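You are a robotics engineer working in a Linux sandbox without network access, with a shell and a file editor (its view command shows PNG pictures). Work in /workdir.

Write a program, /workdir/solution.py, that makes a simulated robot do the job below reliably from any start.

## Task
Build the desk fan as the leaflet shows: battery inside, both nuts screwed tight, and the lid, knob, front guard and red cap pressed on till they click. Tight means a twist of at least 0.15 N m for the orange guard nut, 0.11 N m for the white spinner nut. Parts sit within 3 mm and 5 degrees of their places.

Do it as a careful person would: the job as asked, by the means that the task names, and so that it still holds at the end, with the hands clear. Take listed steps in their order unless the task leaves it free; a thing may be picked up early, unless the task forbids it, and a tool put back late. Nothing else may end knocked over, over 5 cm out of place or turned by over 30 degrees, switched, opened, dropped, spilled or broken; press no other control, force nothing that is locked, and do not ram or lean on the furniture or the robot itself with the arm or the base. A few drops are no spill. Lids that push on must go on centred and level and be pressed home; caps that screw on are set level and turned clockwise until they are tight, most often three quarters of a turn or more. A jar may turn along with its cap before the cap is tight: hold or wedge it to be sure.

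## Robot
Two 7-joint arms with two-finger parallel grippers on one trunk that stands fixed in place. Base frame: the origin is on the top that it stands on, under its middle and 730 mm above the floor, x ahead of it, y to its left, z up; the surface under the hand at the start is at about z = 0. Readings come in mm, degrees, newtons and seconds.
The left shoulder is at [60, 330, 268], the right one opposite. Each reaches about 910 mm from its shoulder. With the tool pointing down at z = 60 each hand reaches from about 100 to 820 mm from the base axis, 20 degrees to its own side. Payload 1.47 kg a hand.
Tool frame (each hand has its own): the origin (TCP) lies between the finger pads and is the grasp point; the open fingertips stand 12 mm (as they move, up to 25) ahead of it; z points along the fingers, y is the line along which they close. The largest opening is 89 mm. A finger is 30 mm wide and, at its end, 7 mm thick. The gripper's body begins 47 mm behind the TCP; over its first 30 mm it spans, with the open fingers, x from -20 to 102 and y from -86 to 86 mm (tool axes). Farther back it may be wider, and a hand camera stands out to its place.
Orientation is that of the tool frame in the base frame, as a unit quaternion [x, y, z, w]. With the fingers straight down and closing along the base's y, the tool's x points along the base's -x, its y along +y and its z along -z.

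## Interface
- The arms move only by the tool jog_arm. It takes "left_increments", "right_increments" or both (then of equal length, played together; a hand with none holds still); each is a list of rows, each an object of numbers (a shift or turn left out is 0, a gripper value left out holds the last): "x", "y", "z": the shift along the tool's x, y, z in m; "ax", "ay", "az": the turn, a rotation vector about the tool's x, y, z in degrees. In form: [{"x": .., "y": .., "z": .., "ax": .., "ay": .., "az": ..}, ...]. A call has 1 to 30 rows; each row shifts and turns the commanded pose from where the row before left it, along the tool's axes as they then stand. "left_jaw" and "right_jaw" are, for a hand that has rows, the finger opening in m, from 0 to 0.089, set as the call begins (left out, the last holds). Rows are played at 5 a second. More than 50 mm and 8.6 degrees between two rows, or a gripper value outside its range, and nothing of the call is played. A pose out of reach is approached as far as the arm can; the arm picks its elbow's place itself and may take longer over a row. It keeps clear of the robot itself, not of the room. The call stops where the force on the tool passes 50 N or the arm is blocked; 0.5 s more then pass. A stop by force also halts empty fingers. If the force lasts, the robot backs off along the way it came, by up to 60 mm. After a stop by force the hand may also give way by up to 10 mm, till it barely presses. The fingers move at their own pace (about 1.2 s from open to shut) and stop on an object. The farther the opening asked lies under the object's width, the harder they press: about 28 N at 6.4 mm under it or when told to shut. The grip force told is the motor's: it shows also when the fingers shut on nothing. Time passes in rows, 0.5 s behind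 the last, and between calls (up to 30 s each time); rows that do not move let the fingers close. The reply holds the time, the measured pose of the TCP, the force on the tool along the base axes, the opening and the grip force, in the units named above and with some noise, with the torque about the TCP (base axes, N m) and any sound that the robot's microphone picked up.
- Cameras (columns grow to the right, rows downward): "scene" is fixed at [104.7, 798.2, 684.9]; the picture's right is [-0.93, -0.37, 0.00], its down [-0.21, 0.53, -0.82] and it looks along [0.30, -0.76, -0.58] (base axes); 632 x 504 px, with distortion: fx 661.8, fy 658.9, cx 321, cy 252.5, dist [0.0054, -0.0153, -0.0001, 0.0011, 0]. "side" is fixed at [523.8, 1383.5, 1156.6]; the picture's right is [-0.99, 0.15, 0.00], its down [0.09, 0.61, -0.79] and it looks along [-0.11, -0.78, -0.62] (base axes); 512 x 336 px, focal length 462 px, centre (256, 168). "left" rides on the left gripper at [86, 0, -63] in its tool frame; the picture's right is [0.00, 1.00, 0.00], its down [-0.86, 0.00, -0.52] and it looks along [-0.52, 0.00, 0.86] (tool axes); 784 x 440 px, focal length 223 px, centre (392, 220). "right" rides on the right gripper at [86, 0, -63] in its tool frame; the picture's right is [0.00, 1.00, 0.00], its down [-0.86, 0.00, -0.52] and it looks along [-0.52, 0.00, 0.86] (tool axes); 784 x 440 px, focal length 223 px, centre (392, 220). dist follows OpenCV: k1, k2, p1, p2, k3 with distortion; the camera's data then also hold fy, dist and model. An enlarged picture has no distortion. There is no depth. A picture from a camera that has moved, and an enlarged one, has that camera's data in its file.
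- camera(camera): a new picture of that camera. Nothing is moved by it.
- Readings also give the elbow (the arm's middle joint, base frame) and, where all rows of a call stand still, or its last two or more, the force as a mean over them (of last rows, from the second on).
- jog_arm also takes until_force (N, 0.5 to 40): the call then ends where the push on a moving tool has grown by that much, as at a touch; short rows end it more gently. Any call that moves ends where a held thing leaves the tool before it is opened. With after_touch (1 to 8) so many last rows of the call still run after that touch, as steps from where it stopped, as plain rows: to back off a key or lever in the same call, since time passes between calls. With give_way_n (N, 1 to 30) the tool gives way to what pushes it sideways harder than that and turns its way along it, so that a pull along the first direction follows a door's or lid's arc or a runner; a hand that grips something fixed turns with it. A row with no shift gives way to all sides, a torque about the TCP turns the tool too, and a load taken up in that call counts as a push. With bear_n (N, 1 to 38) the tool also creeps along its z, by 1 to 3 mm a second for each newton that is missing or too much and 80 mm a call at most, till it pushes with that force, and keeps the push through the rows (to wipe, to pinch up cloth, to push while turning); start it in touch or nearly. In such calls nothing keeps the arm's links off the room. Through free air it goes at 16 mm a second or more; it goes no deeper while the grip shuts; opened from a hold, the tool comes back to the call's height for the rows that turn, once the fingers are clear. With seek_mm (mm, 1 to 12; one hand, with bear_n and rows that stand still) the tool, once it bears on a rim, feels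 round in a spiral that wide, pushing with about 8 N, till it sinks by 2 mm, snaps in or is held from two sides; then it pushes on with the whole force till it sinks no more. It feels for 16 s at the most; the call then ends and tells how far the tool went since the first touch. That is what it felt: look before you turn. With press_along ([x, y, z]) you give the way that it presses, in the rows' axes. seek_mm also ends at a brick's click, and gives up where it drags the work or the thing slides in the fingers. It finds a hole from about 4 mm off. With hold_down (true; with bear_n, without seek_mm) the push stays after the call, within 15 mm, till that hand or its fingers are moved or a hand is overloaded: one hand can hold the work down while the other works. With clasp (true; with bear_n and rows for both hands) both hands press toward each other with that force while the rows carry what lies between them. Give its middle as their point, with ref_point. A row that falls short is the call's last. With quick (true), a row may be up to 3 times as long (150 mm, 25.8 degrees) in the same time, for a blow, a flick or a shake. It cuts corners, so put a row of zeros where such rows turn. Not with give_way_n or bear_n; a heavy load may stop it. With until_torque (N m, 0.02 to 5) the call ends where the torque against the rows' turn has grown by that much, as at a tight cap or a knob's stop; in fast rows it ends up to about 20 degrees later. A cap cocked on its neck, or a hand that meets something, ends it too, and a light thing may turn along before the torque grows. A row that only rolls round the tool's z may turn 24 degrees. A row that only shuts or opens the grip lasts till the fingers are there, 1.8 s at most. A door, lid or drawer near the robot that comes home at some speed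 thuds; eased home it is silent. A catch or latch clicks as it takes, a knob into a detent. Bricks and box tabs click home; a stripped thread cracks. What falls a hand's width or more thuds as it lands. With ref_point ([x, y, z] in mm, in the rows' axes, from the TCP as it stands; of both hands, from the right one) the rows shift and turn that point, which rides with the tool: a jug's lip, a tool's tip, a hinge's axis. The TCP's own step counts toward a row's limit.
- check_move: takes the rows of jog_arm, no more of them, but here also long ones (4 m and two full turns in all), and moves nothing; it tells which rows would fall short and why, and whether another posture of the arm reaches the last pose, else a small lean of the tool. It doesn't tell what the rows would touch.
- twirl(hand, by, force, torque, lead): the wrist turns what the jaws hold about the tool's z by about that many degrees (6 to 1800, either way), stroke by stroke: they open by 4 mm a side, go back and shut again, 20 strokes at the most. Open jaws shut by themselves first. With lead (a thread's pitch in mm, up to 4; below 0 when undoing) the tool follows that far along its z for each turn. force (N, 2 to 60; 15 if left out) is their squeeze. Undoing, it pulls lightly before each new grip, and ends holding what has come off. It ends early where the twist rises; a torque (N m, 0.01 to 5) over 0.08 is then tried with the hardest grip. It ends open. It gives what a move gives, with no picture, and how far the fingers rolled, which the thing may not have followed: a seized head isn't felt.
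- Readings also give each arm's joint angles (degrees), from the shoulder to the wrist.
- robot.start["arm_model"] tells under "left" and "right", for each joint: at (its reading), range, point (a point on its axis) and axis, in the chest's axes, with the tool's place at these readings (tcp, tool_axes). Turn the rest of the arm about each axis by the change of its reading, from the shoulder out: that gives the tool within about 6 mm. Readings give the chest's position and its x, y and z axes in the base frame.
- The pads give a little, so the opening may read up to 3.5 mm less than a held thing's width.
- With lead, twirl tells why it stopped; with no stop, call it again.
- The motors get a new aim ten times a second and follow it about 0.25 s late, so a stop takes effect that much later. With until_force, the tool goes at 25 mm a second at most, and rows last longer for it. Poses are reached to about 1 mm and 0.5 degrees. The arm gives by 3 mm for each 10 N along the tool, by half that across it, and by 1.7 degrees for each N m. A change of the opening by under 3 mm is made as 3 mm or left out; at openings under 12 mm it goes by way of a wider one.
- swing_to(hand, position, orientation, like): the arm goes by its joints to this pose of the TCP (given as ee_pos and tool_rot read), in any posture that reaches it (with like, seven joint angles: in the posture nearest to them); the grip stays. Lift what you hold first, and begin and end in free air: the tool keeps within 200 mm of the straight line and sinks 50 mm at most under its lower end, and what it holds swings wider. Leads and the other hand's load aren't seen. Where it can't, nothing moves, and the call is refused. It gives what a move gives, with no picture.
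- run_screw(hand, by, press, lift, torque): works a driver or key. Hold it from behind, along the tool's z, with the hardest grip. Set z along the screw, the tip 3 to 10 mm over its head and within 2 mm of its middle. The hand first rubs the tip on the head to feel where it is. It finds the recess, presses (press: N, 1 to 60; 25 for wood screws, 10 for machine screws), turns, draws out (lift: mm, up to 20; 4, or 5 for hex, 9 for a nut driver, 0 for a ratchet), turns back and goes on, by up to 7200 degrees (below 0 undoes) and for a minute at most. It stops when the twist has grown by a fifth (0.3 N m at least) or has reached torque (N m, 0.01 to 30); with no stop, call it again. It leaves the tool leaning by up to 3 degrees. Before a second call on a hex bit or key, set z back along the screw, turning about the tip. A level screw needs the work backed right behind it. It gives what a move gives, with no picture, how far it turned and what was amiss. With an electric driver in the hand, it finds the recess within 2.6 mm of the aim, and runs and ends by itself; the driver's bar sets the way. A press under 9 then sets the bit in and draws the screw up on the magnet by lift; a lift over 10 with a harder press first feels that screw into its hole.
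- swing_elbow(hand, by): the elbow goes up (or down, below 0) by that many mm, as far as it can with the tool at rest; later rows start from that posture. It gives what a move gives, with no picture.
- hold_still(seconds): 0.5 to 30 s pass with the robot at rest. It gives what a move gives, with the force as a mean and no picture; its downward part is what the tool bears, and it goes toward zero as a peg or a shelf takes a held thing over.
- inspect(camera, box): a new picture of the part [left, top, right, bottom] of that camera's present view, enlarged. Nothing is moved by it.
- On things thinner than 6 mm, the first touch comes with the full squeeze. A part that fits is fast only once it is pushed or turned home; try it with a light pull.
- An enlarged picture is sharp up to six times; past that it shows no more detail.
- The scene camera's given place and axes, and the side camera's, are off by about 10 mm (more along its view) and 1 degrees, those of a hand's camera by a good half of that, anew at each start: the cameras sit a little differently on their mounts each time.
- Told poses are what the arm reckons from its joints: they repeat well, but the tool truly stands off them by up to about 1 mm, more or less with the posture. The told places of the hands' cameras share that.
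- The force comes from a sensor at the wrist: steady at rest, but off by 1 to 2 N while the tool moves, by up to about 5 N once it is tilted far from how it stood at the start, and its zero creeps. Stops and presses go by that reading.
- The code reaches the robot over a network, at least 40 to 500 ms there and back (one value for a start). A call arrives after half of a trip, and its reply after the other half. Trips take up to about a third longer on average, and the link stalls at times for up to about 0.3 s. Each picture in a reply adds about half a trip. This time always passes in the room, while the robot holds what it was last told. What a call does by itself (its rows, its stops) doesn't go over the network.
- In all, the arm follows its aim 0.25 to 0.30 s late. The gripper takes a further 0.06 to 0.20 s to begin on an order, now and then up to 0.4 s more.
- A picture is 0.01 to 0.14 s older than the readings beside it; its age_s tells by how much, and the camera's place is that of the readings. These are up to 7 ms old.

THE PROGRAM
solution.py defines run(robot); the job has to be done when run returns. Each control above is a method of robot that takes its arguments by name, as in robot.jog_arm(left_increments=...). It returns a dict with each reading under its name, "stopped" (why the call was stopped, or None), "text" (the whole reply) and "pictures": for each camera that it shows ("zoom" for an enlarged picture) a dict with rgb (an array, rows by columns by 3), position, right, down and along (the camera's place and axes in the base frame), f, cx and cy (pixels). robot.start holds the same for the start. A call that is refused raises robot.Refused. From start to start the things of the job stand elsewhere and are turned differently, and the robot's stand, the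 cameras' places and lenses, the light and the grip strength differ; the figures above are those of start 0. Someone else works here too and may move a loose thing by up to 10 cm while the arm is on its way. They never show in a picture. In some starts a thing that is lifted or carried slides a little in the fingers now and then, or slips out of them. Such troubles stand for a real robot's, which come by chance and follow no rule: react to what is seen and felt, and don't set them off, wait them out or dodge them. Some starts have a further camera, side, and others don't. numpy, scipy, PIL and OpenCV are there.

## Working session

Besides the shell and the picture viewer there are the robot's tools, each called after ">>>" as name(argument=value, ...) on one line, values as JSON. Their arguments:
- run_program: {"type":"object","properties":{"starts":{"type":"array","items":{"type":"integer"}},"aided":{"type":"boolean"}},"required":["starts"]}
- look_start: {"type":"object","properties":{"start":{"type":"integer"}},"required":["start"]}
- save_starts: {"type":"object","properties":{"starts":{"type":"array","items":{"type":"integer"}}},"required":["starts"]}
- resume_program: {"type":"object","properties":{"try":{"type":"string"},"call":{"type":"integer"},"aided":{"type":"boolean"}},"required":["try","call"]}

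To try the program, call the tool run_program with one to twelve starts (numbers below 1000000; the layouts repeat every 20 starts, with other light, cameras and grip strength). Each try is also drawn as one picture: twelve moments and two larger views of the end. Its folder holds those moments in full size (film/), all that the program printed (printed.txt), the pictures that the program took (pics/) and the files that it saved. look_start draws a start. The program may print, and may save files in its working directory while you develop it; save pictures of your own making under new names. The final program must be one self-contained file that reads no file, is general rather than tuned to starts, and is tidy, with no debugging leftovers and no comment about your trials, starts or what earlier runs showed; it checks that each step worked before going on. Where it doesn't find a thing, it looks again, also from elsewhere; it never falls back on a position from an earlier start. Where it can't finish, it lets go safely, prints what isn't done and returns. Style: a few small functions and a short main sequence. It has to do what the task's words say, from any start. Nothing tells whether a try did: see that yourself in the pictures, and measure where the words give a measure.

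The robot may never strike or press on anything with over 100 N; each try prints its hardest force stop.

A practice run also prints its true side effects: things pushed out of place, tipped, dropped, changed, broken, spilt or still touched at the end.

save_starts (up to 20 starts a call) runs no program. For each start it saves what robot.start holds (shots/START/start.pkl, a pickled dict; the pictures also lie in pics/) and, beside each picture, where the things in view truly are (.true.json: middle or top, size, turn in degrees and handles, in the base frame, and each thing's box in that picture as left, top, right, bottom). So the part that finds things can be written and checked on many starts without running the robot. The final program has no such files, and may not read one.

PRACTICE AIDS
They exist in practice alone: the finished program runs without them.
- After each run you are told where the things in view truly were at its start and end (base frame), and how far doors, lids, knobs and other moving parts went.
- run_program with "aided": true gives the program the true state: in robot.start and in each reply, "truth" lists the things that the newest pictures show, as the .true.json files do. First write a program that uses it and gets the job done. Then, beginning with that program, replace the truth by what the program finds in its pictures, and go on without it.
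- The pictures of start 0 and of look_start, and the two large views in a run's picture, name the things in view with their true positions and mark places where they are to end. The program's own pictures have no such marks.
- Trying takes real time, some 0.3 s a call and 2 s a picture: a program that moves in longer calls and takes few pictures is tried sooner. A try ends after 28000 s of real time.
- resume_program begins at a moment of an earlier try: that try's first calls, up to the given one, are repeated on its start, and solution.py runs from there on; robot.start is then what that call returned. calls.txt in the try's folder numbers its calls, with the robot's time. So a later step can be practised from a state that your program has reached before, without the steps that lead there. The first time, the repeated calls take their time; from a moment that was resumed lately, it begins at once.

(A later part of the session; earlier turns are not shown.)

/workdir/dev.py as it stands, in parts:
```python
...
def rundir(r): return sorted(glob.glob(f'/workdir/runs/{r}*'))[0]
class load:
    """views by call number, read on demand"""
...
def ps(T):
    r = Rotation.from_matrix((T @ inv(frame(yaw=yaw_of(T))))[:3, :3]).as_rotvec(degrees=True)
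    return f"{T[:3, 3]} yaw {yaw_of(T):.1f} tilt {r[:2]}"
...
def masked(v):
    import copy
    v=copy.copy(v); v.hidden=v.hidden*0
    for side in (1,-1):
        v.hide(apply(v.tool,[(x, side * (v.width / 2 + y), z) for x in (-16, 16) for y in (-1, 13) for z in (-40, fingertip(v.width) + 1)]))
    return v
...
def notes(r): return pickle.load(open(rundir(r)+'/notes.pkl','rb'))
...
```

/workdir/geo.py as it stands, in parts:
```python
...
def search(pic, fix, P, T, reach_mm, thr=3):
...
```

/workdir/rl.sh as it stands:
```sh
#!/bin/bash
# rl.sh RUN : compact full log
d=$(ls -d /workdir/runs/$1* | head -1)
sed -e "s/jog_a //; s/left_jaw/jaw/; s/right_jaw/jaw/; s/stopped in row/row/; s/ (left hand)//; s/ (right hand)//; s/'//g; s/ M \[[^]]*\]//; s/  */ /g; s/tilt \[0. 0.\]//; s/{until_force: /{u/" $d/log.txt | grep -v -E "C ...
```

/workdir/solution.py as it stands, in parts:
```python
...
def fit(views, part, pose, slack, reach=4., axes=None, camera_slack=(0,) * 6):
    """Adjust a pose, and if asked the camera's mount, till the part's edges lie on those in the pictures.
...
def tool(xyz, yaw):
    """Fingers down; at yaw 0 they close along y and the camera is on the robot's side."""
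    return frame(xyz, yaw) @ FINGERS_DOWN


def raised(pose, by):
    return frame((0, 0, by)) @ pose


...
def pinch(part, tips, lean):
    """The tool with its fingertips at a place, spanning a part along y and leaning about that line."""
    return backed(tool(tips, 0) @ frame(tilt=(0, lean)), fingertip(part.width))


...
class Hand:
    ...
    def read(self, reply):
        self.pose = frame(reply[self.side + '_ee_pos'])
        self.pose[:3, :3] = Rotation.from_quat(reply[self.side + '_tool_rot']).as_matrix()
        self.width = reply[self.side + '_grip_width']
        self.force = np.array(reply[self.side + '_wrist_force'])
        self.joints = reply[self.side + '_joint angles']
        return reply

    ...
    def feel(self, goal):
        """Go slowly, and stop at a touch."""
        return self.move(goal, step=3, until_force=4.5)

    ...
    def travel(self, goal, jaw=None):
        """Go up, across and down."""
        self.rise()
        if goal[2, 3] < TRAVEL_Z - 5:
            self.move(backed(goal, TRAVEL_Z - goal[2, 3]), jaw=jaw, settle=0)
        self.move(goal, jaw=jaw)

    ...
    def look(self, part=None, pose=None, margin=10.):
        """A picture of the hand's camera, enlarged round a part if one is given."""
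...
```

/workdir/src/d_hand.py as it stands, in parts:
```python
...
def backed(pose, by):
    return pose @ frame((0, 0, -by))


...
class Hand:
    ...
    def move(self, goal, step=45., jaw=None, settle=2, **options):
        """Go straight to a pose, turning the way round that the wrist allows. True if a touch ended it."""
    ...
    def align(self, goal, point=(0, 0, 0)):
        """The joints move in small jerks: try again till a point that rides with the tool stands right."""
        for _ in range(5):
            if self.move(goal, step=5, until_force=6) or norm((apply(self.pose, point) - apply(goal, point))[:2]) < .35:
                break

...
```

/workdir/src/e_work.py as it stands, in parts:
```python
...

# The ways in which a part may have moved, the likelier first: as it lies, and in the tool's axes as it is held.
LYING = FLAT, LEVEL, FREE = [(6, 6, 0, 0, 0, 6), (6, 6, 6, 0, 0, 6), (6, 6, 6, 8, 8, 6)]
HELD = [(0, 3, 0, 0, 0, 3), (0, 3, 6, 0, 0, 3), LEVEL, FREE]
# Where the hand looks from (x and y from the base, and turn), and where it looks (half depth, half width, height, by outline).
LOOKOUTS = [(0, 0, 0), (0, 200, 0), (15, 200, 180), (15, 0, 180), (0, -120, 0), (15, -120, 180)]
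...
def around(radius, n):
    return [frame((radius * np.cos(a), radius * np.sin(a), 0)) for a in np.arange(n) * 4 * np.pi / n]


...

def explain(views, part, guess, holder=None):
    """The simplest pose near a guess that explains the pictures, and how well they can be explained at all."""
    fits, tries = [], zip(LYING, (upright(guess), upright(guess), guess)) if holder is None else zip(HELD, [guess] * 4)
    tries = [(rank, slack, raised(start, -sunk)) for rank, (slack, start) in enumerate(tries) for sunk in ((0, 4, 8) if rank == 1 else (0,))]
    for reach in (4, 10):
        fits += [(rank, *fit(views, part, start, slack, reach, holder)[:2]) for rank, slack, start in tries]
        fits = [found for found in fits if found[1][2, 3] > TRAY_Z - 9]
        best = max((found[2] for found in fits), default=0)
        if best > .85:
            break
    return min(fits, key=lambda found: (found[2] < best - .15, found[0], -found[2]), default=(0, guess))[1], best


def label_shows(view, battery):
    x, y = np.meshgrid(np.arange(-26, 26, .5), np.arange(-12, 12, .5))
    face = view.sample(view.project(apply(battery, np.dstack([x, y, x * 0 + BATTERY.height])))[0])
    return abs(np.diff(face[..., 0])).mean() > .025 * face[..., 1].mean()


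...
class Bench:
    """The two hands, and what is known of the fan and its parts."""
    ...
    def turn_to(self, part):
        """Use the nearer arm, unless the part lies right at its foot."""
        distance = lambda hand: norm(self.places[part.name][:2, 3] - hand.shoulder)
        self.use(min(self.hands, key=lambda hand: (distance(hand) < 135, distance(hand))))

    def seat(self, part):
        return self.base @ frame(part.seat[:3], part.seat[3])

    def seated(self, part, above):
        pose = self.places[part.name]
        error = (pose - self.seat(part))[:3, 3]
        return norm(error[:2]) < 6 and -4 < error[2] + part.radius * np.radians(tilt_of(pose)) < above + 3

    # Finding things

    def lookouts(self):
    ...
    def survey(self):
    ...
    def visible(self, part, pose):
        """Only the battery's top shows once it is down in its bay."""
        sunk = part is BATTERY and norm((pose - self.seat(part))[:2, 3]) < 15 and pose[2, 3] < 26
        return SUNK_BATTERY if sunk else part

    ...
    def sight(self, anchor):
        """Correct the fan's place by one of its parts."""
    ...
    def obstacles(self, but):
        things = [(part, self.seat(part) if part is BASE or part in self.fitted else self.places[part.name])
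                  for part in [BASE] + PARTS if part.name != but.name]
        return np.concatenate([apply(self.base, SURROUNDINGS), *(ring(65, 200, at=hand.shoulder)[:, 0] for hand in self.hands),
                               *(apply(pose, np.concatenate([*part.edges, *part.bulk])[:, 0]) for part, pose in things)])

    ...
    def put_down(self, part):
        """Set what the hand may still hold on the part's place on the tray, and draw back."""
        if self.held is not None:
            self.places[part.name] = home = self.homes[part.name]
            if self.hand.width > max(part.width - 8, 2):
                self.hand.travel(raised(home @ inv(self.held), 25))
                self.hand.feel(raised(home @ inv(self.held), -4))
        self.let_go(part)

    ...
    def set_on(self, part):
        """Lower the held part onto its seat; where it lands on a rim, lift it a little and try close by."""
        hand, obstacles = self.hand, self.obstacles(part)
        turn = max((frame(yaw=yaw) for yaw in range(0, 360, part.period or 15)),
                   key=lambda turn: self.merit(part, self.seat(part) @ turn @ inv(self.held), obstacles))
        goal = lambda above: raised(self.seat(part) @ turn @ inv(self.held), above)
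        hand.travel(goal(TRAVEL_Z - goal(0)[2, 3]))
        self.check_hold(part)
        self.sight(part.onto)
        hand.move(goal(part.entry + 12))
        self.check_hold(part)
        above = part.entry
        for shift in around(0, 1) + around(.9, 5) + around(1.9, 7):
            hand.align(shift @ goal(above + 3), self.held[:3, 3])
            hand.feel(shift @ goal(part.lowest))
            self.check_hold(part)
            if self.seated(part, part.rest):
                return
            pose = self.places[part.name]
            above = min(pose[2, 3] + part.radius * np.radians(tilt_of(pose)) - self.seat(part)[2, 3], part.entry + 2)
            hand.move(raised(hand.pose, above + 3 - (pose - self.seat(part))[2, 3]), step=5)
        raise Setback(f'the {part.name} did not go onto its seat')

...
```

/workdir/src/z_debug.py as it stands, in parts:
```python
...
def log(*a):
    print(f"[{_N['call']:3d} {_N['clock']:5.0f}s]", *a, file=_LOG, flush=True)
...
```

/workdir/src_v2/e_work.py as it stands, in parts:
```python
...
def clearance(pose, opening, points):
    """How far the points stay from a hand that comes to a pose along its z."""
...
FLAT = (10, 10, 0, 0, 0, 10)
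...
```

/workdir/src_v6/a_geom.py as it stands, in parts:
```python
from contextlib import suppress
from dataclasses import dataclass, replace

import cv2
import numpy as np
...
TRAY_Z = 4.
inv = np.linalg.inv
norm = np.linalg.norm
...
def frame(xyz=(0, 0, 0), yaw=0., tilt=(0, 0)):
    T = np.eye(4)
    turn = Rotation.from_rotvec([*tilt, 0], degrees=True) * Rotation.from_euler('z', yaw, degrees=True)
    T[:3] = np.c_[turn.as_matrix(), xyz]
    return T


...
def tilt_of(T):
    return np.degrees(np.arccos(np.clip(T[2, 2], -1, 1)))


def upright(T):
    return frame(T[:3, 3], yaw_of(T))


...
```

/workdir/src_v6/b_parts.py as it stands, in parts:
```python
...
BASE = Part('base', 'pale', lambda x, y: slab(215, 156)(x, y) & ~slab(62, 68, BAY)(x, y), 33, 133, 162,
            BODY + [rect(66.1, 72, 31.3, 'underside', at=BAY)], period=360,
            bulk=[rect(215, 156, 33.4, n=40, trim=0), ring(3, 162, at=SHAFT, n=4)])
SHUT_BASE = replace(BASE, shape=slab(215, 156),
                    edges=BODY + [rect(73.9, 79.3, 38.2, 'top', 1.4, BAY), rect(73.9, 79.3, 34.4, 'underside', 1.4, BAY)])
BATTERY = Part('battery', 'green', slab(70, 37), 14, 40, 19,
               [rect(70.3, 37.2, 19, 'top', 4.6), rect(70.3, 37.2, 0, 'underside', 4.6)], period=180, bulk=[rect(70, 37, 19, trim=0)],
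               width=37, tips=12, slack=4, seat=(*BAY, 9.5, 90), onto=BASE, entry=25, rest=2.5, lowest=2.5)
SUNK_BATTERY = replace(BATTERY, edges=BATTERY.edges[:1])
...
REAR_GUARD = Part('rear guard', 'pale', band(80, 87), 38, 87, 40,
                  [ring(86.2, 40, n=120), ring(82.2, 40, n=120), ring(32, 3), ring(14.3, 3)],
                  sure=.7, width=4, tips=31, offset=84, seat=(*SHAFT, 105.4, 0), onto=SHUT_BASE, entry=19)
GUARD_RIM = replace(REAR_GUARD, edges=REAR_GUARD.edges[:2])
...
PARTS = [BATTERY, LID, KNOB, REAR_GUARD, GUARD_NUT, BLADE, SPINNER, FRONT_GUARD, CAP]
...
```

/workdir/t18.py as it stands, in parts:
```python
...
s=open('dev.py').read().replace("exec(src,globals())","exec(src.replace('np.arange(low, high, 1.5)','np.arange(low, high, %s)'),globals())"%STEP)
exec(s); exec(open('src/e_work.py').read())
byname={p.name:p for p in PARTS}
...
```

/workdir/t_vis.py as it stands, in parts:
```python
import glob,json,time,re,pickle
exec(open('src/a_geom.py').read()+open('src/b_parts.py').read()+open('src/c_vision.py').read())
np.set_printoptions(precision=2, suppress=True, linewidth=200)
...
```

View /workdir/m.png

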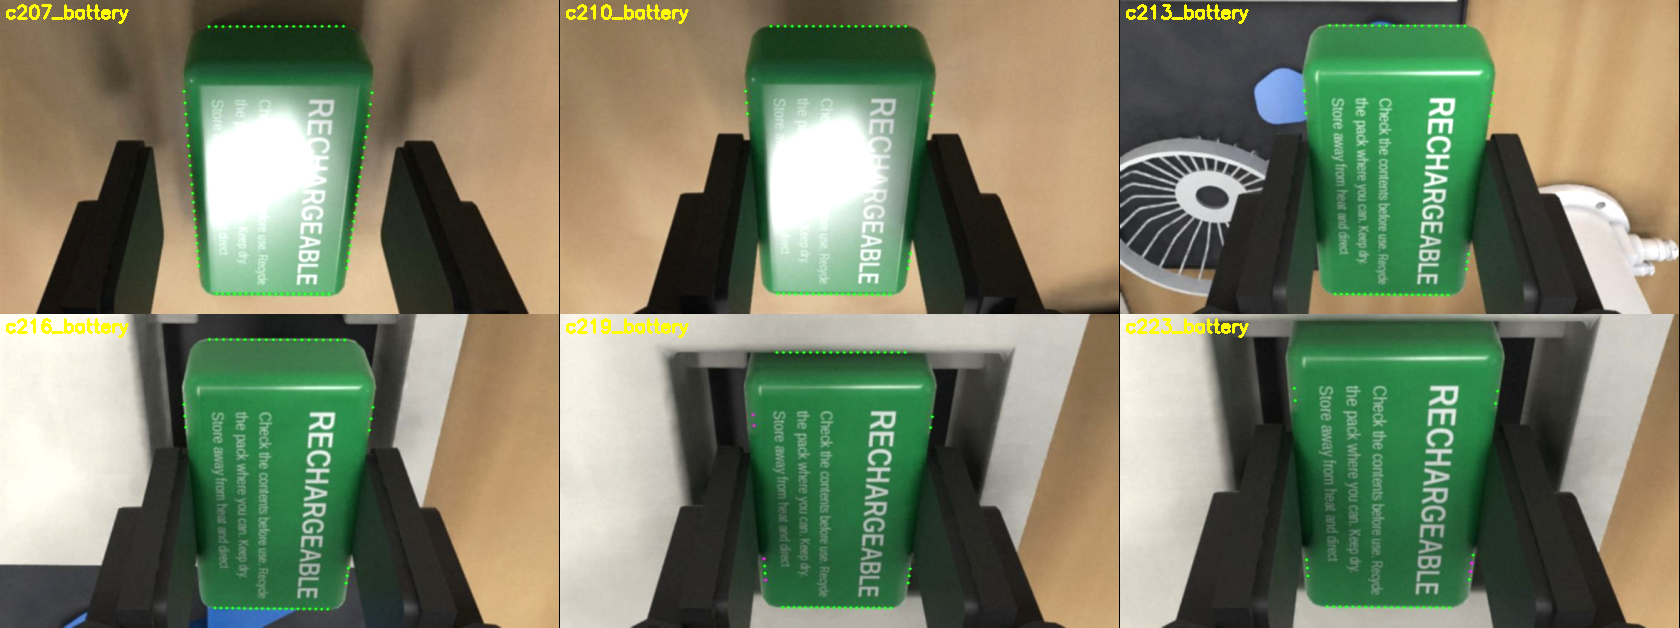

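```bash
cd /workdir && python3 - <<'PY'
def sub(path, old, new):
    s = open(path).read()
    assert s.count(old) == 1, (old, s.count(old))
    open(path, 'w').write(s.replace(old, new))
w = 'src/e_work.py'
sub('src/a_geom.py', "np.degrees(np.arccos(np.clip(T[2, 2], -1, 1)))", "np.degrees(np.arctan2(norm(T[:2, 2]), T[2, 2]))")
sub(w, "pose[2, 3] < 26", "pose[2, 3] < 35")
sub(w, "max(part.width - 8, 2)", "max(part.width - 8, .5)")
sub('src/b_parts.py', "onto=SHUT_BASE, entry=19)", "onto=SHUT_BASE, entry=19, rest=3)")
PY
cat > src/f_bias.py <<'PY'

def _bias(robot):
    b = Bench(robot); b.survey(); part = BATTERY
    b.turn_to(part); hand = b.hand
    out = []
    place = b.places[part.name]
    for yaw in (0, 180):
        g = place @ frame(yaw=yaw) @ pinch(part, (0, 0, 14), 0)
        if clearance(g, 51, b.obstacles(part)) < 2: g = raised(g, 25)
        if clearance(g, 51, b.obstacles(part)) < 2: g = raised(g, 50)
        hand.travel(raised(g, 30), jaw=51); hand.feel(g)
        p = fit([hand.look(part, place)], part, place, FLAT)[0]; out.append((p[:3, 3], hand.pose[:3, 0].copy(), g[2, 3]))
    print('battery bias along tool x', round((out[0][0] - out[1][0]) @ out[0][1] / 2, 2), 'z', out[0][2], out[1][2])
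    out = []
    for yaw in (90, 270):
        hand.travel(tool((*b.seat(part)[:2, 3], 270), yaw))
        b.sight(BASE); out.append((b.seat(part)[:3, 3], hand.pose[:3, 0].copy(), hand.pose[:3, 1].copy()))
    print('base bias along tool x, y', round((out[0][0] - out[1][0]) @ out[0][1] / 2, 2), round((out[0][0] - out[1][0]) @ out[0][2] / 2, 2))
_run = _bias
PY
./build.sh e_work.py && cat src/f_bias.py >> solution.py
```

```text
1037 ../solution.py
```

>>> run_program(starts=[49,52,55,40], aided=true)

```text
start 49: the program ran to its end; ended at 204 s after 85 calls; force stops 0; side effects: none; picture: runs/034_start49/film.png
truly, at the start (base frame, mm): desk fan base middle [284.0, 0.0, 85.0], turned -90.0 degrees; green battery pack middle [389.0, 135.0, 14.0], turned 0.0 degrees; white rear guard middle [368.0, 282.0, 24.0], turned -90.0 degrees; blue fan blade middle [240.0, 161.0, 15.0], turned -120.0 degrees; grey battery lid middle [224.0, -152.0, 14.0], turned -90.0 degrees; yellow speed knob middle [214.0, -240.0, 13.0], turned -90.0 degrees; orange guard nut middle [324.0, -135.0, 11.0], turned -90.0 degrees; white spinner nut middle [399.0, -135.0, 15.0], turned -90.0 degrees; blue rimmed front guard middle [366.0, -282.0, 33.0], turned -90.0 degrees; red centre cap middle [214.0, -310.0, 13.0], turned -90.0 degrees; black parts tray middle [314.0, 0.0, 4.0], turned -90.0 degrees; fan leaflet middle [583.0, 340.0, 133.0], turned -90.0 degrees
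truly, at the end (base frame, mm): desk fan base middle [284.0, 0.0, 85.0], turned -90.0 degrees; green battery pack middle [389.0, 135.0, 14.0], turned 0.0 degrees; white rear guard middle [368.0, 282.0, 24.0], turned -90.0 degrees; blue fan blade middle [240.0, 161.0, 15.0], turned -120.0 degrees; grey battery lid middle [224.0, -152.0, 14.0], turned -90.0 degrees; yellow speed knob middle [214.0, -240.0, 13.0], turned -90.0 degrees; orange guard nut middle [324.0, -135.0, 11.0], turned -90.0 degrees; white spinner nut middle [399.0, -135.0, 15.0], turned -90.0 degrees; blue rimmed front guard middle [366.0, -282.0, 33.0], turned -90.0 degrees; red centre cap middle [214.0, -310.0, 13.0], turned -90.0 degrees; black parts tray middle [314.0, 0.0, 4.0], turned -90.0 degrees
battery bias along tool x -0.3 z 42.17333292312742 67.17333292312742
base bias along tool x, y 0.08 0.01

start 52: the program ran to its end; ended at 176 s after 85 calls; force stops 0; side effects: none; picture: runs/034_start52/film.png
truly, at the start (base frame, mm): desk fan base middle [284.0, 0.0, 85.0], turned -90.0 degrees; green battery pack middle [389.0, 135.0, 14.0], turned 0.0 degrees; white rear guard middle [368.0, 282.0, 24.0], turned -90.0 degrees; blue fan blade middle [240.0, 161.0, 15.0], turned -120.0 degrees; grey battery lid middle [224.0, -152.0, 14.0], turned -90.0 degrees; yellow speed knob middle [214.0, -240.0, 13.0], turned -90.0 degrees; orange guard nut middle [324.0, -135.0, 11.0], turned -90.0 degrees; white spinner nut middle [399.0, -135.0, 15.0], turned -90.0 degrees; blue rimmed front guard middle [366.0, -282.0, 33.0], turned -90.0 degrees; red centre cap middle [214.0, -310.0, 13.0], turned -90.0 degrees; black parts tray middle [314.0, 0.0, 4.0], turned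 -90.0 degrees; fan leaflet middle [581.0, 310.0, 133.0], turned -90.0 degrees
truly, at the end (base frame, mm): desk fan base middle [284.0, 0.0, 85.0], turned -90.0 degrees; green battery pack middle [389.0, 135.0, 14.0], turned 0.0 degrees; white rear guard middle [368.0, 282.0, 24.0], turned -90.0 degrees; blue fan blade middle [240.0, 161.0, 15.0], turned -120.0 degrees; grey battery lid middle [224.0, -152.0, 14.0], turned -90.0 degrees; yellow speed knob middle [214.0, -240.0, 13.0], turned -90.0 degrees; orange guard nut middle [324.0, -135.0, 11.0], turned -90.0 degrees; white spinner nut middle [399.0, -135.0, 15.0], turned -90.0 degrees; blue rimmed front guard middle [366.0, -282.0, 33.0], turned -90.0 degrees; red centre cap middle [214.0, -310.0, 13.0], turned -90.0 degrees; black parts tray middle [314.0, 0.0, 4.0], turned -90.0 degrees
battery bias along tool x -0.33 z 42.17333292312741 67.17333292312742
base bias along tool x, y 0.25 -0.11

start 55: the program ran to its end; ended at 188 s after 85 calls; force stops 0; side effects: none; picture: runs/034_start55/film.png
truly, at the start (base frame, mm): desk fan base middle [284.0, 0.0, 85.0], turned -90.0 degrees; green battery pack middle [389.0, 135.0, 14.0], turned 0.0 degrees; white rear guard middle [368.0, 282.0, 24.0], turned -90.0 degrees; blue fan blade middle [240.0, 161.0, 15.0], turned -120.0 degrees; grey battery lid middle [224.0, -152.0, 14.0], turned -90.0 degrees; yellow speed knob middle [214.0, -240.0, 13.0], turned -90.0 degrees; orange guard nut middle [324.0, -135.0, 11.0], turned -90.0 degrees; white spinner nut middle [399.0, -135.0, 15.0], turned -90.0 degrees; blue rimmed front guard middle [366.0, -282.0, 33.0], turned -90.0 degrees; red centre cap middle [214.0,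 -310.0, 13.0], turned -90.0 degrees; black parts tray middle [314.0, 0.0, 4.0], turned -90.0 degrees; fan leaflet middle [581.0, 310.0, 133.0], turned -90.0 degrees
truly, at the end (base frame, mm): desk fan base middle [284.0, 0.0, 85.0], turned -90.0 degrees; green battery pack middle [389.0, 135.0, 14.0], turned 0.0 degrees; white rear guard middle [368.0, 282.0, 24.0], turned -90.0 degrees; blue fan blade middle [240.0, 161.0, 15.0], turned -120.0 degrees; grey battery lid middle [224.0, -152.0, 14.0], turned -90.0 degrees; yellow speed knob middle [214.0, -240.0, 13.0], turned -90.0 degrees; orange guard nut middle [324.0, -135.0, 11.0], turned -90.0 degrees; white spinner nut middle [399.0, -135.0, 15.0], turned -90.0 degrees; blue rimmed front guard middle [366.0, -282.0, 33.0], turned -90.0 degrees; red centre cap middle [214.0, -310.0, 13.0], turned -90.0 degrees; black parts tray middle [314.0, 0.0, 4.0], turned -90.0 degrees
battery bias along tool x -0.1 z 42.17333292312742 67.17333292312742
base bias along tool x, y 0.3 -0.07

start 40: the program ran to its end; ended at 174 s after 84 calls; force stops 0; side effects: none; picture: runs/034_start40/film.png
truly, at the start (base frame, mm): desk fan base middle [334.0, -50.0, 85.0], turned -90.0 degrees; green battery pack middle [439.0, 85.0, 14.0], turned 0.0 degrees; white rear guard middle [418.0, 232.0, 24.0], turned -90.0 degrees; blue fan blade middle [290.0, 111.0, 15.0], turned -120.0 degrees; grey battery lid middle [274.0, -202.0, 14.0], turned -90.0 degrees; yellow speed knob middle [264.0, -290.0, 13.0], turned -90.0 degrees; orange guard nut middle [374.0, -185.0, 11.0], turned -90.0 degrees; white spinner nut middle [449.0, -185.0, 15.0], turned -90.0 degrees; blue rimmed front guard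 middle [416.0, -332.0, 33.0], turned -90.0 degrees; red centre cap middle [264.0, -360.0, 13.0], turned -90.0 degrees; black parts tray middle [364.0, -50.0, 4.0], turned -90.0 degrees; fan leaflet middle [632.0, 278.0, 133.0], turned -89.0 degrees
truly, at the end (base frame, mm): desk fan base middle [334.0, -50.0, 85.0], turned -90.0 degrees; green battery pack middle [439.0, 85.0, 14.0], turned 0.0 degrees; white rear guard middle [418.0, 232.0, 24.0], turned -90.0 degrees; blue fan blade middle [290.0, 111.0, 15.0], turned -120.0 degrees; grey battery lid middle [274.0, -202.0, 14.0], turned -90.0 degrees; yellow speed knob middle [264.0, -290.0, 13.0], turned -90.0 degrees; orange guard nut middle [374.0, -185.0, 11.0], turned -90.0 degrees; white spinner nut middle [449.0, -185.0, 15.0], turned -90.0 degrees; blue rimmed front guard middle [416.0, -332.0, 33.0], turned -90.0 degrees; red centre cap middle [264.0, -360.0, 13.0], turned -90.0 degrees; black parts tray middle [364.0, -50.0, 4.0], turned -90.0 degrees
battery bias along tool x -0.02 z 42.17333292312742 67.17333292312742
base bias along tool x, y 0.28 -0.04
```

```bash
cd /workdir && python3 - <<'PY'
import glob,re,numpy as np
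R={}
rest=dict(battery=5.5,lid=6,knob=5,guard=9,blade=3,spinner=9,front=5,red=5,rear=6)
for d in sorted(glob.glob('runs/03[0-3]_*')):
    for sec in open(d+'/log.txt').read().split('===== ')[1:]:
        name=sec.split()[0]; ls=sec.split('\n'); n=0
        for j,a,b in zip(ls,ls[1:],ls[2:]):
            if 'sight' in a: n=0
            if ' held ' in a and re.search(r'\] seat \[',b):
                n+=1
                if n>6: continue
                x=np.array([float(x) for x in re.search(r'seat \[(.*)\]',b)[1].split()])
                yaw=np.radians(float(re.search(r' y(\S+) t',j)[1]))
                tx=-np.array([np.cos(yaw),np.sin(yaw)]); ty=np.array([-np.sin(yaw),np.cos(yaw)])
                R.setdefault(name,[]).append((x[:2]@tx,x[:2]@ty,x[2]<rest[name],n,x[2]))
for k,v in R.items():
    v=np.array(v,float); v=v[(abs(v[:,:2])<3).all(1)]
    ok=v[:,2]>0; f=v[:,3]==1
    print(k,'first tries',f.sum(),'ok',(ok&f).sum(),'| all ok mean',v[ok,:2].mean(0).round(2),'n',ok.sum(),'| fail mean',v[~ok,:2].mean(0).round(2) if (~ok).any() else '','n',(~ok).sum(), '| later ok mean', v[ok&~f,:2].mean(0).round(2) if (ok&~f).any() else '', (ok&~f).sum())
PY
```

```text
battery first tries 29 ok 15 | all ok mean [-0.24 -0.01] n 25 | fail mean [ 0.35 -0.3 ] n 52 | later ok mean [-0.46  0.2 ] 10
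knob first tries 27 ok 21 | all ok mean [-0.01 -0.17] n 28 | fail mean [0.19 0.54] n 14 | later ok mean [-0.28 -0.4 ] 7
lid first tries 25 ok 25 | all ok mean [-0.08  0.13] n 25 | fail mean  n 0 | later ok mean  0
rear first tries 28 ok 27 | all ok mean [ 0.46 -0.38] n 64 | fail mean [-0.18  0.17] n 1 | later ok mean [ 0.43 -0.75] 37
guard first tries 23 ok 19 | all ok mean [-0.35 -0.08] n 23 | fail mean [-0.01  0.44] n 8 | later ok mean [-0.84 -0.19] 4
blade first tries 25 ok 21 | all ok mean [ 0.06 -0.29] n 24 | fail mean [0.3  0.23] n 13 | later ok mean [ 0.03 -0.86] 3
red first tries 14 ok 11 | all ok mean [-0.12 -0.12] n 14 | fail mean [0.49 0.15] n 6 | later ok mean [-0.37 -0.35] 3
front first tries 14 ok 13 | all ok mean [-0.    0.05] n 15 | fail mean [0.07 0.34] n 1 | later ok mean [-0.07 -0.15] 2
spinner first tries 12 ok 9 | all ok mean [ 0.47 -0.11] n 12 | fail mean [0.45 0.26] n 7 | later ok mean [ 0.76 -0.31] 3
```

```bash
cd /workdir && python3 - <<'PY'
import glob,re,numpy as np
R=[]
rest=dict(battery=5.5,knob=5,guard=9,blade=3,spinner=9,red=5)
for d in sorted(glob.glob('runs/03[0-3]_*')):
    for sec in open(d+'/log.txt').read().split('===== ')[1:]:
        name=sec.split()[0]; ls=sec.split('\n'); n=0
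        if name not in rest: continue
        for j,a,b in zip(ls,ls[1:],ls[2:]):
            if 'sight' in a: n=0
            if ' held ' in a and re.search(r'\] seat \[',b):
                n+=1
                x=np.array([float(x) for x in re.search(r'seat \[(.*)\]',b)[1].split()])
                yaw=np.radians(float(re.search(r' y(\S+) t',j)[1]))
                tx=-np.array([np.cos(yaw),np.sin(yaw)]); ty=np.array([-np.sin(yaw),np.cos(yaw)])
                if n<=6 and abs(x[:2]).max()<2.5: R.append((x[:2]@tx,x[:2]@ty,x[2]<rest[name],n,list(rest).index(name),'jog_a l' in j,*x[:2]))
v=np.array(R,float); ok=v[:,2]>0
from scipy.optimize import minimize
def nll(p,m,cols):
    r=np.hypot(v[m,cols[0]]-p[0],v[m,cols[1]]-p[1]); q=1/(1+np.exp((r-p[2])/.5)); q=np.clip(q,.03,.97)
    return -np.where(ok[m],np.log(q),np.log(1-q)).sum()
for nm,m in [('all',v[:,3]<7),('left',v[:,5]>0),('right',v[:,5]==0)]+[(k,v[:,4]==i) for i,k in enumerate(rest)]:
    r=minimize(nll,[0,0,1],args=(m,(0,1)),method='Nelder-Mead'); z=minimize(lambda p:nll([0,0,p[0]],m,(0,1)),[1],method='Nelder-Mead'); w=minimize(nll,[0,0,1],args=(m,(6,7)),method='Nelder-Mead')
    print(nm,m.sum(),'tool',r.x.round(2),round(r.fun,1),'| none',round(z.fun,1),'| world',w.x.round(2),round(w.fun,1))
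PY
```

```text
all 226 tool [-0.34 -0.35  1.06] 120.5 | none 130.5 | world [-0.33  0.14  1.05] 125.8
left 110 tool [-0.33 -0.18  0.83] 55.8 | none 59.4 | world [0.11 0.34 0.85] 56.4
right 116 tool [-0.94 -2.41  3.13] 55.5 | none 68.7 | world [-1.28 -0.21  1.91] 58.0
battery 77 tool [-0.57  0.    0.76] 35.2 | none 39.4 | world [-0.04  0.39  0.7 ] 37.3
knob 42 tool [-0.44 -2.21  2.81] 17.5 | none 22.7 | world [-1.97 -0.38  2.6 ] 18.1
guard 31 tool [ 5172003.27 -7888241.52  9432602.36] 17.0 | none 18.0 | world [-811306.53  260932.11  852235.23] 15.1
blade 37 tool [-0.05 -0.49  1.09] 17.6 | none 20.5 | world [0.39 0.08 1.07] 18.8
spinner 19 tool [ 0.52 -0.69  1.25] 10.5 | none 13.2 | world [0.18 0.56 1.01] 11.7
red 20 tool [-110.09  -45.35  119.59] 8.2 | none 11.6 | world [-28079001.11  -1464623.54  28117173.65] 8.2<stdin>:19: RuntimeWarning: overflow encountered in exp
```

```bash
cd /workdir && cat > t19.py <<'PY'
from dev import *
exec(open('/workdir/src/e_work.py').read(),globals())
import time
for r,c in (('033_start44',260),('033_start47',310),('033_start54',515),('033_start44',257)):
    V=load(r); v=masked(V[c]); n=[n for n in pickle.load(open(rundir(r)+'/notes.pkl','rb')) if n['call']==c][0]
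    guess=n['guess']; H=v.tool
    print(r,c,'guess',ps(guess))
    for d in (-20,-15,-10,-5,0,5,10,15,20):
        start=H@frame((0,0,20),tilt=(d,0))@frame((0,0,-20))@inv(H)@guess
        out=[]
        for reach in (4,10):
            p,q,_=fit([v],REAR_GUARD,start,FREE,reach,H); out.append(f'{q:.2f} {ps(p)}')
        print('  ',d,' | '.join(out))
PY
python3 t19.py
```

```text
033_start44 260 guess [349.65  -1.36 213.36] yaw -30.3 tilt [-0.17 -0.29]
   -20 0.41 [340.81  -6.35 243.12] yaw -30.3 tilt [-18.59  18.65] | 0.40 [340.69  -6.33 243.07] yaw -30.2 tilt [-18.44  18.89]
   -15 0.39 [349.59  -6.82 237.2 ] yaw -30.5 tilt [-8.83  6.64] | 0.36 [349.14  -6.05 237.  ] yaw -30.1 tilt [-6.14  7.75]
   -10 0.32 [351.64  -4.82 233.29] yaw -30.8 tilt [-11.03   3.55] | 0.34 [341.68  -8.62 228.98] yaw -30.4 tilt [-14.79  13.08]
   -5 0.31 [347.05  -3.67 222.52] yaw -30.3 tilt [-4.9   5.78] | 0.36 [344.86  -5.1  219.06] yaw -30.1 tilt [-1.77  8.27]
   0 0.24 [354.92   0.65 216.77] yaw -30.3 tilt [ 0.24 -3.86] | 0.34 [351.37  -1.75 211.8 ] yaw -30.3 tilt [1.16 0.02]
   5 0.34 [351.29   0.12 203.78] yaw -30.4 tilt [ 3.22 -2.08] | 0.98 [353.73   1.04 201.12] yaw -30.3 tilt [ 3.96 -4.84]
   10 0.94 [353.6    1.05 201.  ] yaw -30.3 tilt [ 3.95 -4.76] | 0.98 [353.72   1.03 201.11] yaw -30.3 tilt [ 3.96 -4.83]
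   15 0.31 [361.84   9.21 196.77] yaw -30.1 tilt [  9.09 -12.17] | 0.24 [362.69  11.01 200.36] yaw -30.1 tilt [  9.06 -11.8 ]
   20 0.23 [361.55  11.26 186.54] yaw -30.4 tilt [ 13.89 -13.8 ] | 0.23 [363.94  11.1  188.56] yaw -30.5 tilt [ 15.04 -14.29]
033_start47 310 guess [350.44  -0.82 116.06] yaw -29.0 tilt [-0.03  0.  ]
   -20 0.44 [344.56  -4.11 146.9 ] yaw -29.2 tilt [-11.45  14.32] | 0.46 [347.97  -5.94 149.1 ] yaw -29.7 tilt [-11.66  11.67]
   -15 0.41 [348.35  -4.03 140.57] yaw -29.9 tilt [-11.04   8.62] | 0.47 [342.52   0.65 139.15] yaw -26.6 tilt [ 3.11 16.26]
   -10 0.42 [348.67  -2.29 133.16] yaw -29.6 tilt [-7.06  5.27] | 0.48 [343.04  -2.45 130.73] yaw -28.2 tilt [-1.  12.3]
   -5 0.41 [346.24  -2.29 121.4 ] yaw -28.9 tilt [-1.05  5.86] | 0.37 [352.37  -0.92 125.12] yaw -30.0 tilt [-10.29   3.2 ]
   0 0.43 [348.98  -0.73 115.01] yaw -29.0 tilt [0.59 1.41] | 0.57 [353.24  -0.15 113.4 ] yaw -29.0 tilt [ 0.56 -2.65]
   5 0.87 [351.26   0.37 110.96] yaw -28.9 tilt [ 1.56 -1.68] | 0.87 [351.26   0.37 110.95] yaw -28.9 tilt [ 1.56 -1.67]
   10 0.32 [355.85   4.34 101.78] yaw -28.6 tilt [ 4.91 -7.74] | 0.40 [354.22   3.91 102.96] yaw -28.7 tilt [ 4.04 -6.17]
   15 0.28 [360.47   7.65  96.24] yaw -28.3 tilt [  9.59 -11.15] | 0.30 [362.83   7.58  97.96] yaw -28.2 tilt [ 10.19 -12.77]
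   20 0.34 [363.49  11.65  91.68] yaw -28.0 tilt [ 13.85 -14.56] | 0.30 [362.69  12.04  91.77] yaw -28.1 tilt [ 14.24 -13.9 ]
033_start54 515 guess [350.72  -3.95 114.8 ] yaw -29.1 tilt [-0.1  -0.29]
   -20 0.41 [349.09  -4.98 149.92] yaw -32.1 tilt [-15.26  11.61] | 0.44 [347.79  -4.8  149.08] yaw -32.4 tilt [-16.67  13.24]
   -15 0.40 [350.1   -6.77 141.4 ] yaw -31.8 tilt [-13.77   6.36] | 0.38 [348.37  -6.07 140.7 ] yaw -31.4 tilt [-12.44  10.31]
   -10 0.39 [346.25  -5.05 131.09] yaw -30.4 tilt [-7.32  6.26] | 0.50 [348.45  -8.89 134.1 ] yaw -30.0 tilt [-5.08  7.46]
   -5 0.42 [346.78  -5.53 120.52] yaw -29.5 tilt [-1.53  4.9 ] | 0.42 [347.38  -3.74 119.83] yaw -29.2 tilt [0.31 4.15]
   0 0.40 [354.44  -3.21 116.98] yaw -29.2 tilt [-2.41 -2.2 ] | 0.55 [353.92  -1.87 114.46] yaw -28.8 tilt [ 1.12 -3.11]
   5 0.53 [351.39  -1.88 111.17] yaw -28.6 tilt [ 3.38 -2.46] | 0.87 [351.26  -1.98 111.37] yaw -28.8 tilt [ 2.08 -1.7 ]
   10 0.22 [357.69  -0.85 101.05] yaw -27.8 tilt [ 6.59 -7.42] | 0.34 [352.36  -1.66  97.33] yaw -28.6 tilt [ 3.06 -3.02]
   15 0.25 [360.27   1.16  94.27] yaw -27.1 tilt [ 11.17 -10.69] | 0.29 [364.67   4.76 100.77] yaw -26.7 tilt [ 10.63 -13.43]
   20 0.30 [364.8    4.99  87.28] yaw -26.4 tilt [ 13.13 -14.44] | 0.32 [363.33   5.52  85.7 ] yaw -26.2 tilt [ 11.59 -15.52]
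033_start44 257 guess [367.45 279.57  34.7 ] yaw -0.0 tilt [-0. -0.]
   -20 0.42 [365.42 270.99  67.34] yaw 0.6 tilt [-18.83   7.97] | 0.42 [367.44 272.01  68.25] yaw 0.5 tilt [-16.49   6.78]
   -15 0.39 [364.53 273.98  56.12] yaw 0.5 tilt [-11.48   6.25] | 0.44 [363.15 274.3   54.85] yaw 0.7 tilt [-10.91   7.33]
   -10 0.37 [365.51 273.79  49.34] yaw 0.1 tilt [-9.8   3.52] | 0.36 [366.88 271.32  51.69] yaw -0.0 tilt [-13.19   2.42]
   -5 0.38 [365.59 276.62  43.41] yaw 0.1 tilt [-5.68  2.1 ] | 0.37 [365.74 276.6   43.56] yaw 0.0 tilt [-5.71  2.01]
   0 0.97 [365.57 281.13  33.57] yaw -0.0 tilt [ 0.27 -0.13] | 0.97 [365.58 281.14  33.59] yaw -0.0 tilt [ 0.28 -0.14]
   5 0.30 [369.21 285.12  26.84] yaw 0.1 tilt [ 4.17 -4.67] | 0.33 [365.64 281.67  31.6 ] yaw -0.1 tilt [10.62 -1.73]
   10 0.17 [368.6  286.55  20.56] yaw -0.1 tilt [ 9.51 -1.6 ] | 0.16 [369.43 284.61  18.32] yaw 0.0 tilt [ 7.7  -2.72]
   15 0.25 [369.11 289.93  13.51] yaw -0.1 tilt [13.93 -3.42] | 0.26 [368.15 290.14  14.59] yaw -0.1 tilt [13.28 -3.18]
   20 0.28 [373.28 297.34   8.68] yaw -0.0 tilt [19.51 -5.68] | 0.26 [373.62 297.32   8.96] yaw -0.0 tilt [20.96 -5.92]
```

```bash
cd /workdir && python3 - <<'PY'
def sub(path, old, new):
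    s = open(path).read()
    assert s.count(old) == 1, (old, s.count(old))
    open(path, 'w').write(s.replace(old, new))
w = 'src/e_work.py'
s = open(w).read()
a, b = s.index('def explain('), s.index('def label_shows')
s = s[:a] + '''def explanations(guess, holder):
    """The ways in which a part may have moved as it lies or is held, the simplest first: a slack, and poses to start from."""
    sunk = lambda pose: [raised(pose, -by) for by in (0, 4, 8)]
    if holder is None:
        return [(FLAT, [upright(guess)]), (LEVEL, sunk(upright(guess))), (FREE, [guess])]
    tips = backed(holder, -20)
    pivoted = [tips @ frame(tilt=angle * axis) @ inv(tips) @ guess for axis in np.eye(2) for angle in range(-12, 13, 3) if angle]
    return [(CENTRED, [guess]), (SLID, sunk(guess)), (LEVEL, [guess]), (FREE, [guess]), (FREE, pivoted)]


def explain(views, part, guess, holder=None):
    """The simplest pose near a guess that explains the pictures, and how well they can be explained at all."""
    fits = []
    for reach, (rank, (slack, starts)) in product((4, 10), enumerate(explanations(guess, holder))):
        fits += [(rank, *fit(views, part, start, slack, reach, holder)[:2]) for start in starts]
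        fits = [found for found in fits if found[1][2, 3] > TRAY_Z - 9]
        best = max((found[2] for found in fits), default=0)
        if best > .9:
            break
    return min(fits, key=lambda found: (found[2] < best - .15, found[0], -found[2]), default=(0, guess))[1], best


''' + s[b:]
open(w, 'w').write(s)
sub(w, '''# The ways in which a part may have moved, the likelier first: as it lies, and in the tool's axes as it is held.
LYING = FLAT, LEVEL, FREE = [(6, 6, 0, 0, 0, 6), (6, 6, 6, 0, 0, 6), (6, 6, 6, 8, 8, 6)]
HELD = [(0, 3, 0, 0, 0, 3), (0, 3, 6, 0, 0, 3), LEVEL, FREE]
''', '''# Slacks for a fit; the last two are in the axes of a tool that holds the part.
FLAT, LEVEL, FREE, CENTRED, SLID = (6, 6, 0, 0, 0, 6), (6, 6, 6, 0, 0, 6), (6, 6, 6, 8, 8, 6), (0, 3, 0, 0, 0, 3), (0, 3, 6, 0, 0, 3)
# The slanting camera sees a seat a little too near; this shift of the tool makes up for it.
AIM = frame((-.4, -.25, 0))
''')
sub('src/a_geom.py', 'from dataclasses import dataclass, replace\n', 'from dataclasses import dataclass, replace\nfrom itertools import product\n')
sub(w, "raised(self.seat(part) @ turn @ inv(self.held), above)\n", "raised(self.seat(part) @ turn @ inv(self.held) @ AIM, above)\n")
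sub(w, '''        above = part.entry
        for shift in around(0, 1) + around(.9, 5) + around(1.9, 7):
            hand.align(shift @ goal(above + 3), self.held[:3, 3])
            hand.feel(shift @ goal(part.lowest))
''', '''        shifts, above, tries = around(0, 1) + around(.8, 5) + around(1.4, 5) + around(2, 5), part.entry, 0
        for _ in shifts:
            hand.align(shifts[tries] @ goal(above + 3), self.held[:3, 3])
            hand.feel(shifts[tries] @ goal(part.lowest))
''')
sub(w, '''            pose = self.places[part.name]
            above = min(pose[2, 3] + part.radius * np.radians(tilt_of(pose)) - self.seat(part)[2, 3], part.entry + 2)
            hand.move(raised(hand.pose, above + 3 - (pose - self.seat(part))[2, 3]), step=5)
''', '''            pose = self.places[part.name]
            height = (pose - self.seat(part))[2, 3]
            before, above = above, min(height + part.radius * np.radians(tilt_of(pose)), part.entry + 2)
            tries = 0 if above < before - 5 else tries + 1
            hand.move(raised(hand.pose, above + 3 - height), step=5)
''')
sub(w, '''where it lands on a rim, lift it a little and try close by."""''', '''where it lands on a rim, lift it a little and try close by, anew at each rim."""''')
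PY
cat > t20.py <<'PY'
from dev import *
exec(open('/workdir/src/e_work.py').read(),globals())
import time
names={p.name:p for p in PARTS}
for r in sys.argv[1:]:
    V=load(r); worst=0; t0=time.time(); cnt=0
    for n in pickle.load(open(rundir(r)+'/notes.pkl','rb')):
        if n['kind']!='held' or n['quarters']: continue
        part=SUNK_BATTERY if n['part']=='battery' and n['guess'][2,3]<35 and n['guess'][0,3]<300 and abs(n['guess'][1,3])<120 else names[n['part']]
        v=masked(V[n['call']]); t=time.time()
        p,q=explain([v],part,n['guess'],v.tool); cnt+=1
        d=norm((p-n['pose'])[:3,3])
        if d>.6 or q<.7: print(r,n['call'],n['part'],'was',ps(n['pose']),round(n['q'],2),'now',ps(p),round(q,2),f'{time.time()-t:.1f}s')
    print(r,cnt,'held fits',round(time.time()-t0),'s')
PY
(python3 t20.py 033_start44 033_start47 > o1.txt 2>&1 &) ; python3 t20.py 033_start54 > o2.txt 2>&1; sleep 20; cat o1.txt o2.txt | cut -c1-220
```

```text
033_start44 179 lid was [220.72  20.66 229.05] yaw 89.8 tilt [ 0.04 -0.13] 0.99 now [220.77  19.87 228.56] yaw 89.4 tilt [ 0.04 -0.13] 0.94 0.3s
033_start44 185 lid was [221.06  19.68  35.12] yaw 89.8 tilt [ 0.09 -0.07] 0.99 now [221.32  19.79  35.68] yaw 90.3 tilt [ 0.09 -0.07] 0.93 0.2s
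033_start44 260 rear guard was [351.55   0.51 200.08] yaw -30.3 tilt [-0.17 -0.29] 0.38 now [353.73   1.03 201.12] yaw -30.3 tilt [ 3.96 -4.84] 0.98 1.9s
033_start44 16 held fits 4 s
033_start47 104 battery was [221.27  24.19  23.99] yaw -90.4 tilt [-0.36  0.11] 1.0 now [221.08  20.9   26.88] yaw -90.6 tilt [-0.36  0.08] 1.0 0.0s
033_start47 310 rear guard was [352.5    1.02 111.13] yaw -29.0 tilt [-0.03  0.  ] 0.57 now [351.25   0.36 110.95] yaw -28.9 tilt [ 1.56 -1.67] 0.87 4.8s
033_start47 447 spinner nut was [352.57   3.37 246.86] yaw 106.2 tilt [-0.17 -0.04] 1.0 now [348.57   6.45 243.06] yaw 106.2 tilt [-0.17 -0.04] 0.91 1.0s
033_start47 55 held fits 68 s
033_start54 219 battery was [220.71  26.42  22.79] yaw -89.7 tilt [-0.18  0.02] 1.0 now [221.63  21.41  26.01] yaw -89.6 tilt [-0.18  0.02] 0.97 0.0s
033_start54 515 rear guard was [352.5   -1.24 111.61] yaw -29.1 tilt [-0.1  -0.29] 0.55 now [351.26  -1.98 111.37] yaw -28.8 tilt [ 2.08 -1.7 ] 0.87 4.9s
033_start54 82 held fits 98 s
```

```bash
cd /workdir && cat > t21.py <<'PY'
from dev import *
exec(open('/workdir/src/e_work.py').read(),globals())
names={p.name:p for p in PARTS}
for r,c in (('033_start47',447),('033_start44',179)):
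    V=load(r); n=[n for n in pickle.load(open(rundir(r)+'/notes.pkl','rb')) if n['call']==c][0]
    v=masked(V[c]); print('guess',ps(n['guess']),'was',ps(n['pose']))
    for reach,(rank,(slack,starts)) in product((4,10),enumerate(explanations(n['guess'],v.tool))):
        for s in starts[:3]:
            p,q,_=fit([v],names[n['part']],s,slack,reach,v.tool); print('  ',reach,rank,ps(p),round(q,2))
PY
python3 t21.py; ./rl.sh 033_start47 440 462 150 | grep -E "held|seat|sight"
```

```text
guess [352.19   2.6  241.12] yaw 106.2 tilt [-0.17 -0.04] was [352.57   3.37 246.86] yaw 106.2 tilt [-0.17 -0.04]
   4 0 [349.19   5.47 241.12] yaw 106.2 tilt [-0.17 -0.04] 0.62
   4 1 [348.57   6.45 243.06] yaw 106.2 tilt [-0.17 -0.04] 0.77
   4 1 [352.37   3.21 241.1 ] yaw 106.2 tilt [-0.17 -0.04] 0.31
   4 1 [353.58   1.58 234.69] yaw 106.2 tilt [-0.17 -0.04] 0.44
   4 2 [348.79   6.87 243.52] yaw 106.2 tilt [-0.17 -0.04] 0.74
   4 3 [374.32  16.39 255.02] yaw 106.0 tilt [ 31.21 -28.61] 0.56
   4 4 [363.65  18.32 257.89] yaw 106.2 tilt [  2.56 -19.28] 0.88
   4 4 [363.95  19.15 258.44] yaw 106.4 tilt [  3.85 -18.87] 0.91
   4 4 [356.61   9.66 251.41] yaw 107.4 tilt [-6.58 -6.03] 0.65
   10 0 [349.2    5.47 241.12] yaw 106.2 tilt [-0.17 -0.04] 0.62
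   10 1 [352.57   3.37 246.86] yaw 106.2 tilt [-0.17 -0.04] 1.0
   10 1 [352.8    4.03 247.31] yaw 106.2 tilt [-0.17 -0.04] 0.95
   10 1 [350.57   2.88 226.67] yaw 106.2 tilt [-0.17 -0.04] 0.4
   10 2 [365.14  12.01 258.32] yaw 106.2 tilt [-0.17 -0.04] 0.53
   10 3 [371.44  24.79 266.6 ] yaw 106.7 tilt [ 10.37 -14.96] 0.4
   10 4 [370.27  28.   260.61] yaw 99.4 tilt [ 38.82 -30.79] 0.69
   10 4 [375.4   17.45 255.98] yaw 103.1 tilt [ 27.67 -34.69] 0.61
   10 4 [375.27  21.21 266.29] yaw 104.2 tilt [17.86 -7.91] 0.63
guess [220.48  19.82 234.2 ] yaw 89.9 tilt [ 0.04 -0.13] was [220.72  20.66 229.05] yaw 89.8 tilt [ 0.04 -0.13]
   4 0 [222.63  19.82 234.2 ] yaw 89.8 tilt [ 0.04 -0.13] 0.35
   4 1 [220.77  19.87 228.56] yaw 89.4 tilt [ 0.04 -0.13] 0.82
   4 1 [220.78  19.83 228.54] yaw 89.4 tilt [ 0.04 -0.13] 0.79
   4 1 [220.78  19.8  228.56] yaw 89.4 tilt [ 0.04 -0.13] 0.78
   4 2 [220.72  20.66 229.05] yaw 89.8 tilt [ 0.04 -0.13] 0.94
   4 3 [220.77  20.87 229.02] yaw 89.7 tilt [0.54 0.57] 0.99
   4 4 [222.61  21.51 236.3 ] yaw 92.8 tilt [-6.86 -6.34] 0.79
   4 4 [221.54  20.3  235.16] yaw 94.1 tilt [-8.25 -9.9 ] 0.87
   4 4 [221.54  20.29 235.15] yaw 94.1 tilt [-8.27 -9.88] 0.86
   10 0 [221.4   19.83 234.2 ] yaw 95.3 tilt [ 0.05 -0.18] 0.39
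   10 1 [220.78  19.87 228.58] yaw 89.5 tilt [ 0.04 -0.13] 0.81
   10 1 [220.78  19.83 228.54] yaw 89.4 tilt [ 0.04 -0.13] 0.79
   10 1 [220.78  19.8  228.55] yaw 89.4 tilt [ 0.04 -0.13] 0.81
   10 2 [220.73  20.65 229.03] yaw 89.8 tilt [ 0.04 -0.13] 0.94
   10 3 [221.57  20.32 235.17] yaw 94.0 tilt [-8.23 -9.73] 0.86
   10 4 [221.58  20.32 235.18] yaw 94.0 tilt [-8.24 -9.68] 0.86
   10 4 [221.12  19.48 238.71] yaw 95.2 tilt [ -9.07 -16.78] 0.83
   10 4 [221.59  18.16 237.48] yaw 95.3 tilt [ -9.96 -13.45] 0.78
[444 948s] held spinner nut [ 401.83 -138.7 33.72] yaw 0.0 tilt [ 0. -0.] q 0.98 moved [-0.09 -0.05 -0. ]
[447 955s] held spinner nut [352.57 3.37 246.86] yaw 106.2 tilt [-0.17 -0.04] q 1.00 moved [0.37 0.77 5.74]
[448 955s] sight blade [354.03 1.38 132. ] yaw -88.5  q 0.88 moved [ 1.27 -0.7 0. ]
[450 958s] held spinner nut [353.38 1.64 178.46] yaw 106.1 tilt [-0.03 -0.09] q 1.00 moved [-0.11 0.11 0. ]
[457 968s] held spinner nut [354.47 1.31 167.07] yaw 106.1 tilt [-0.47 0.06] q 1.00 moved [ 0.06 -0.05 -0. ]
[457 968s] seat [ 0.44 -0.07 13.07] 0.7
```

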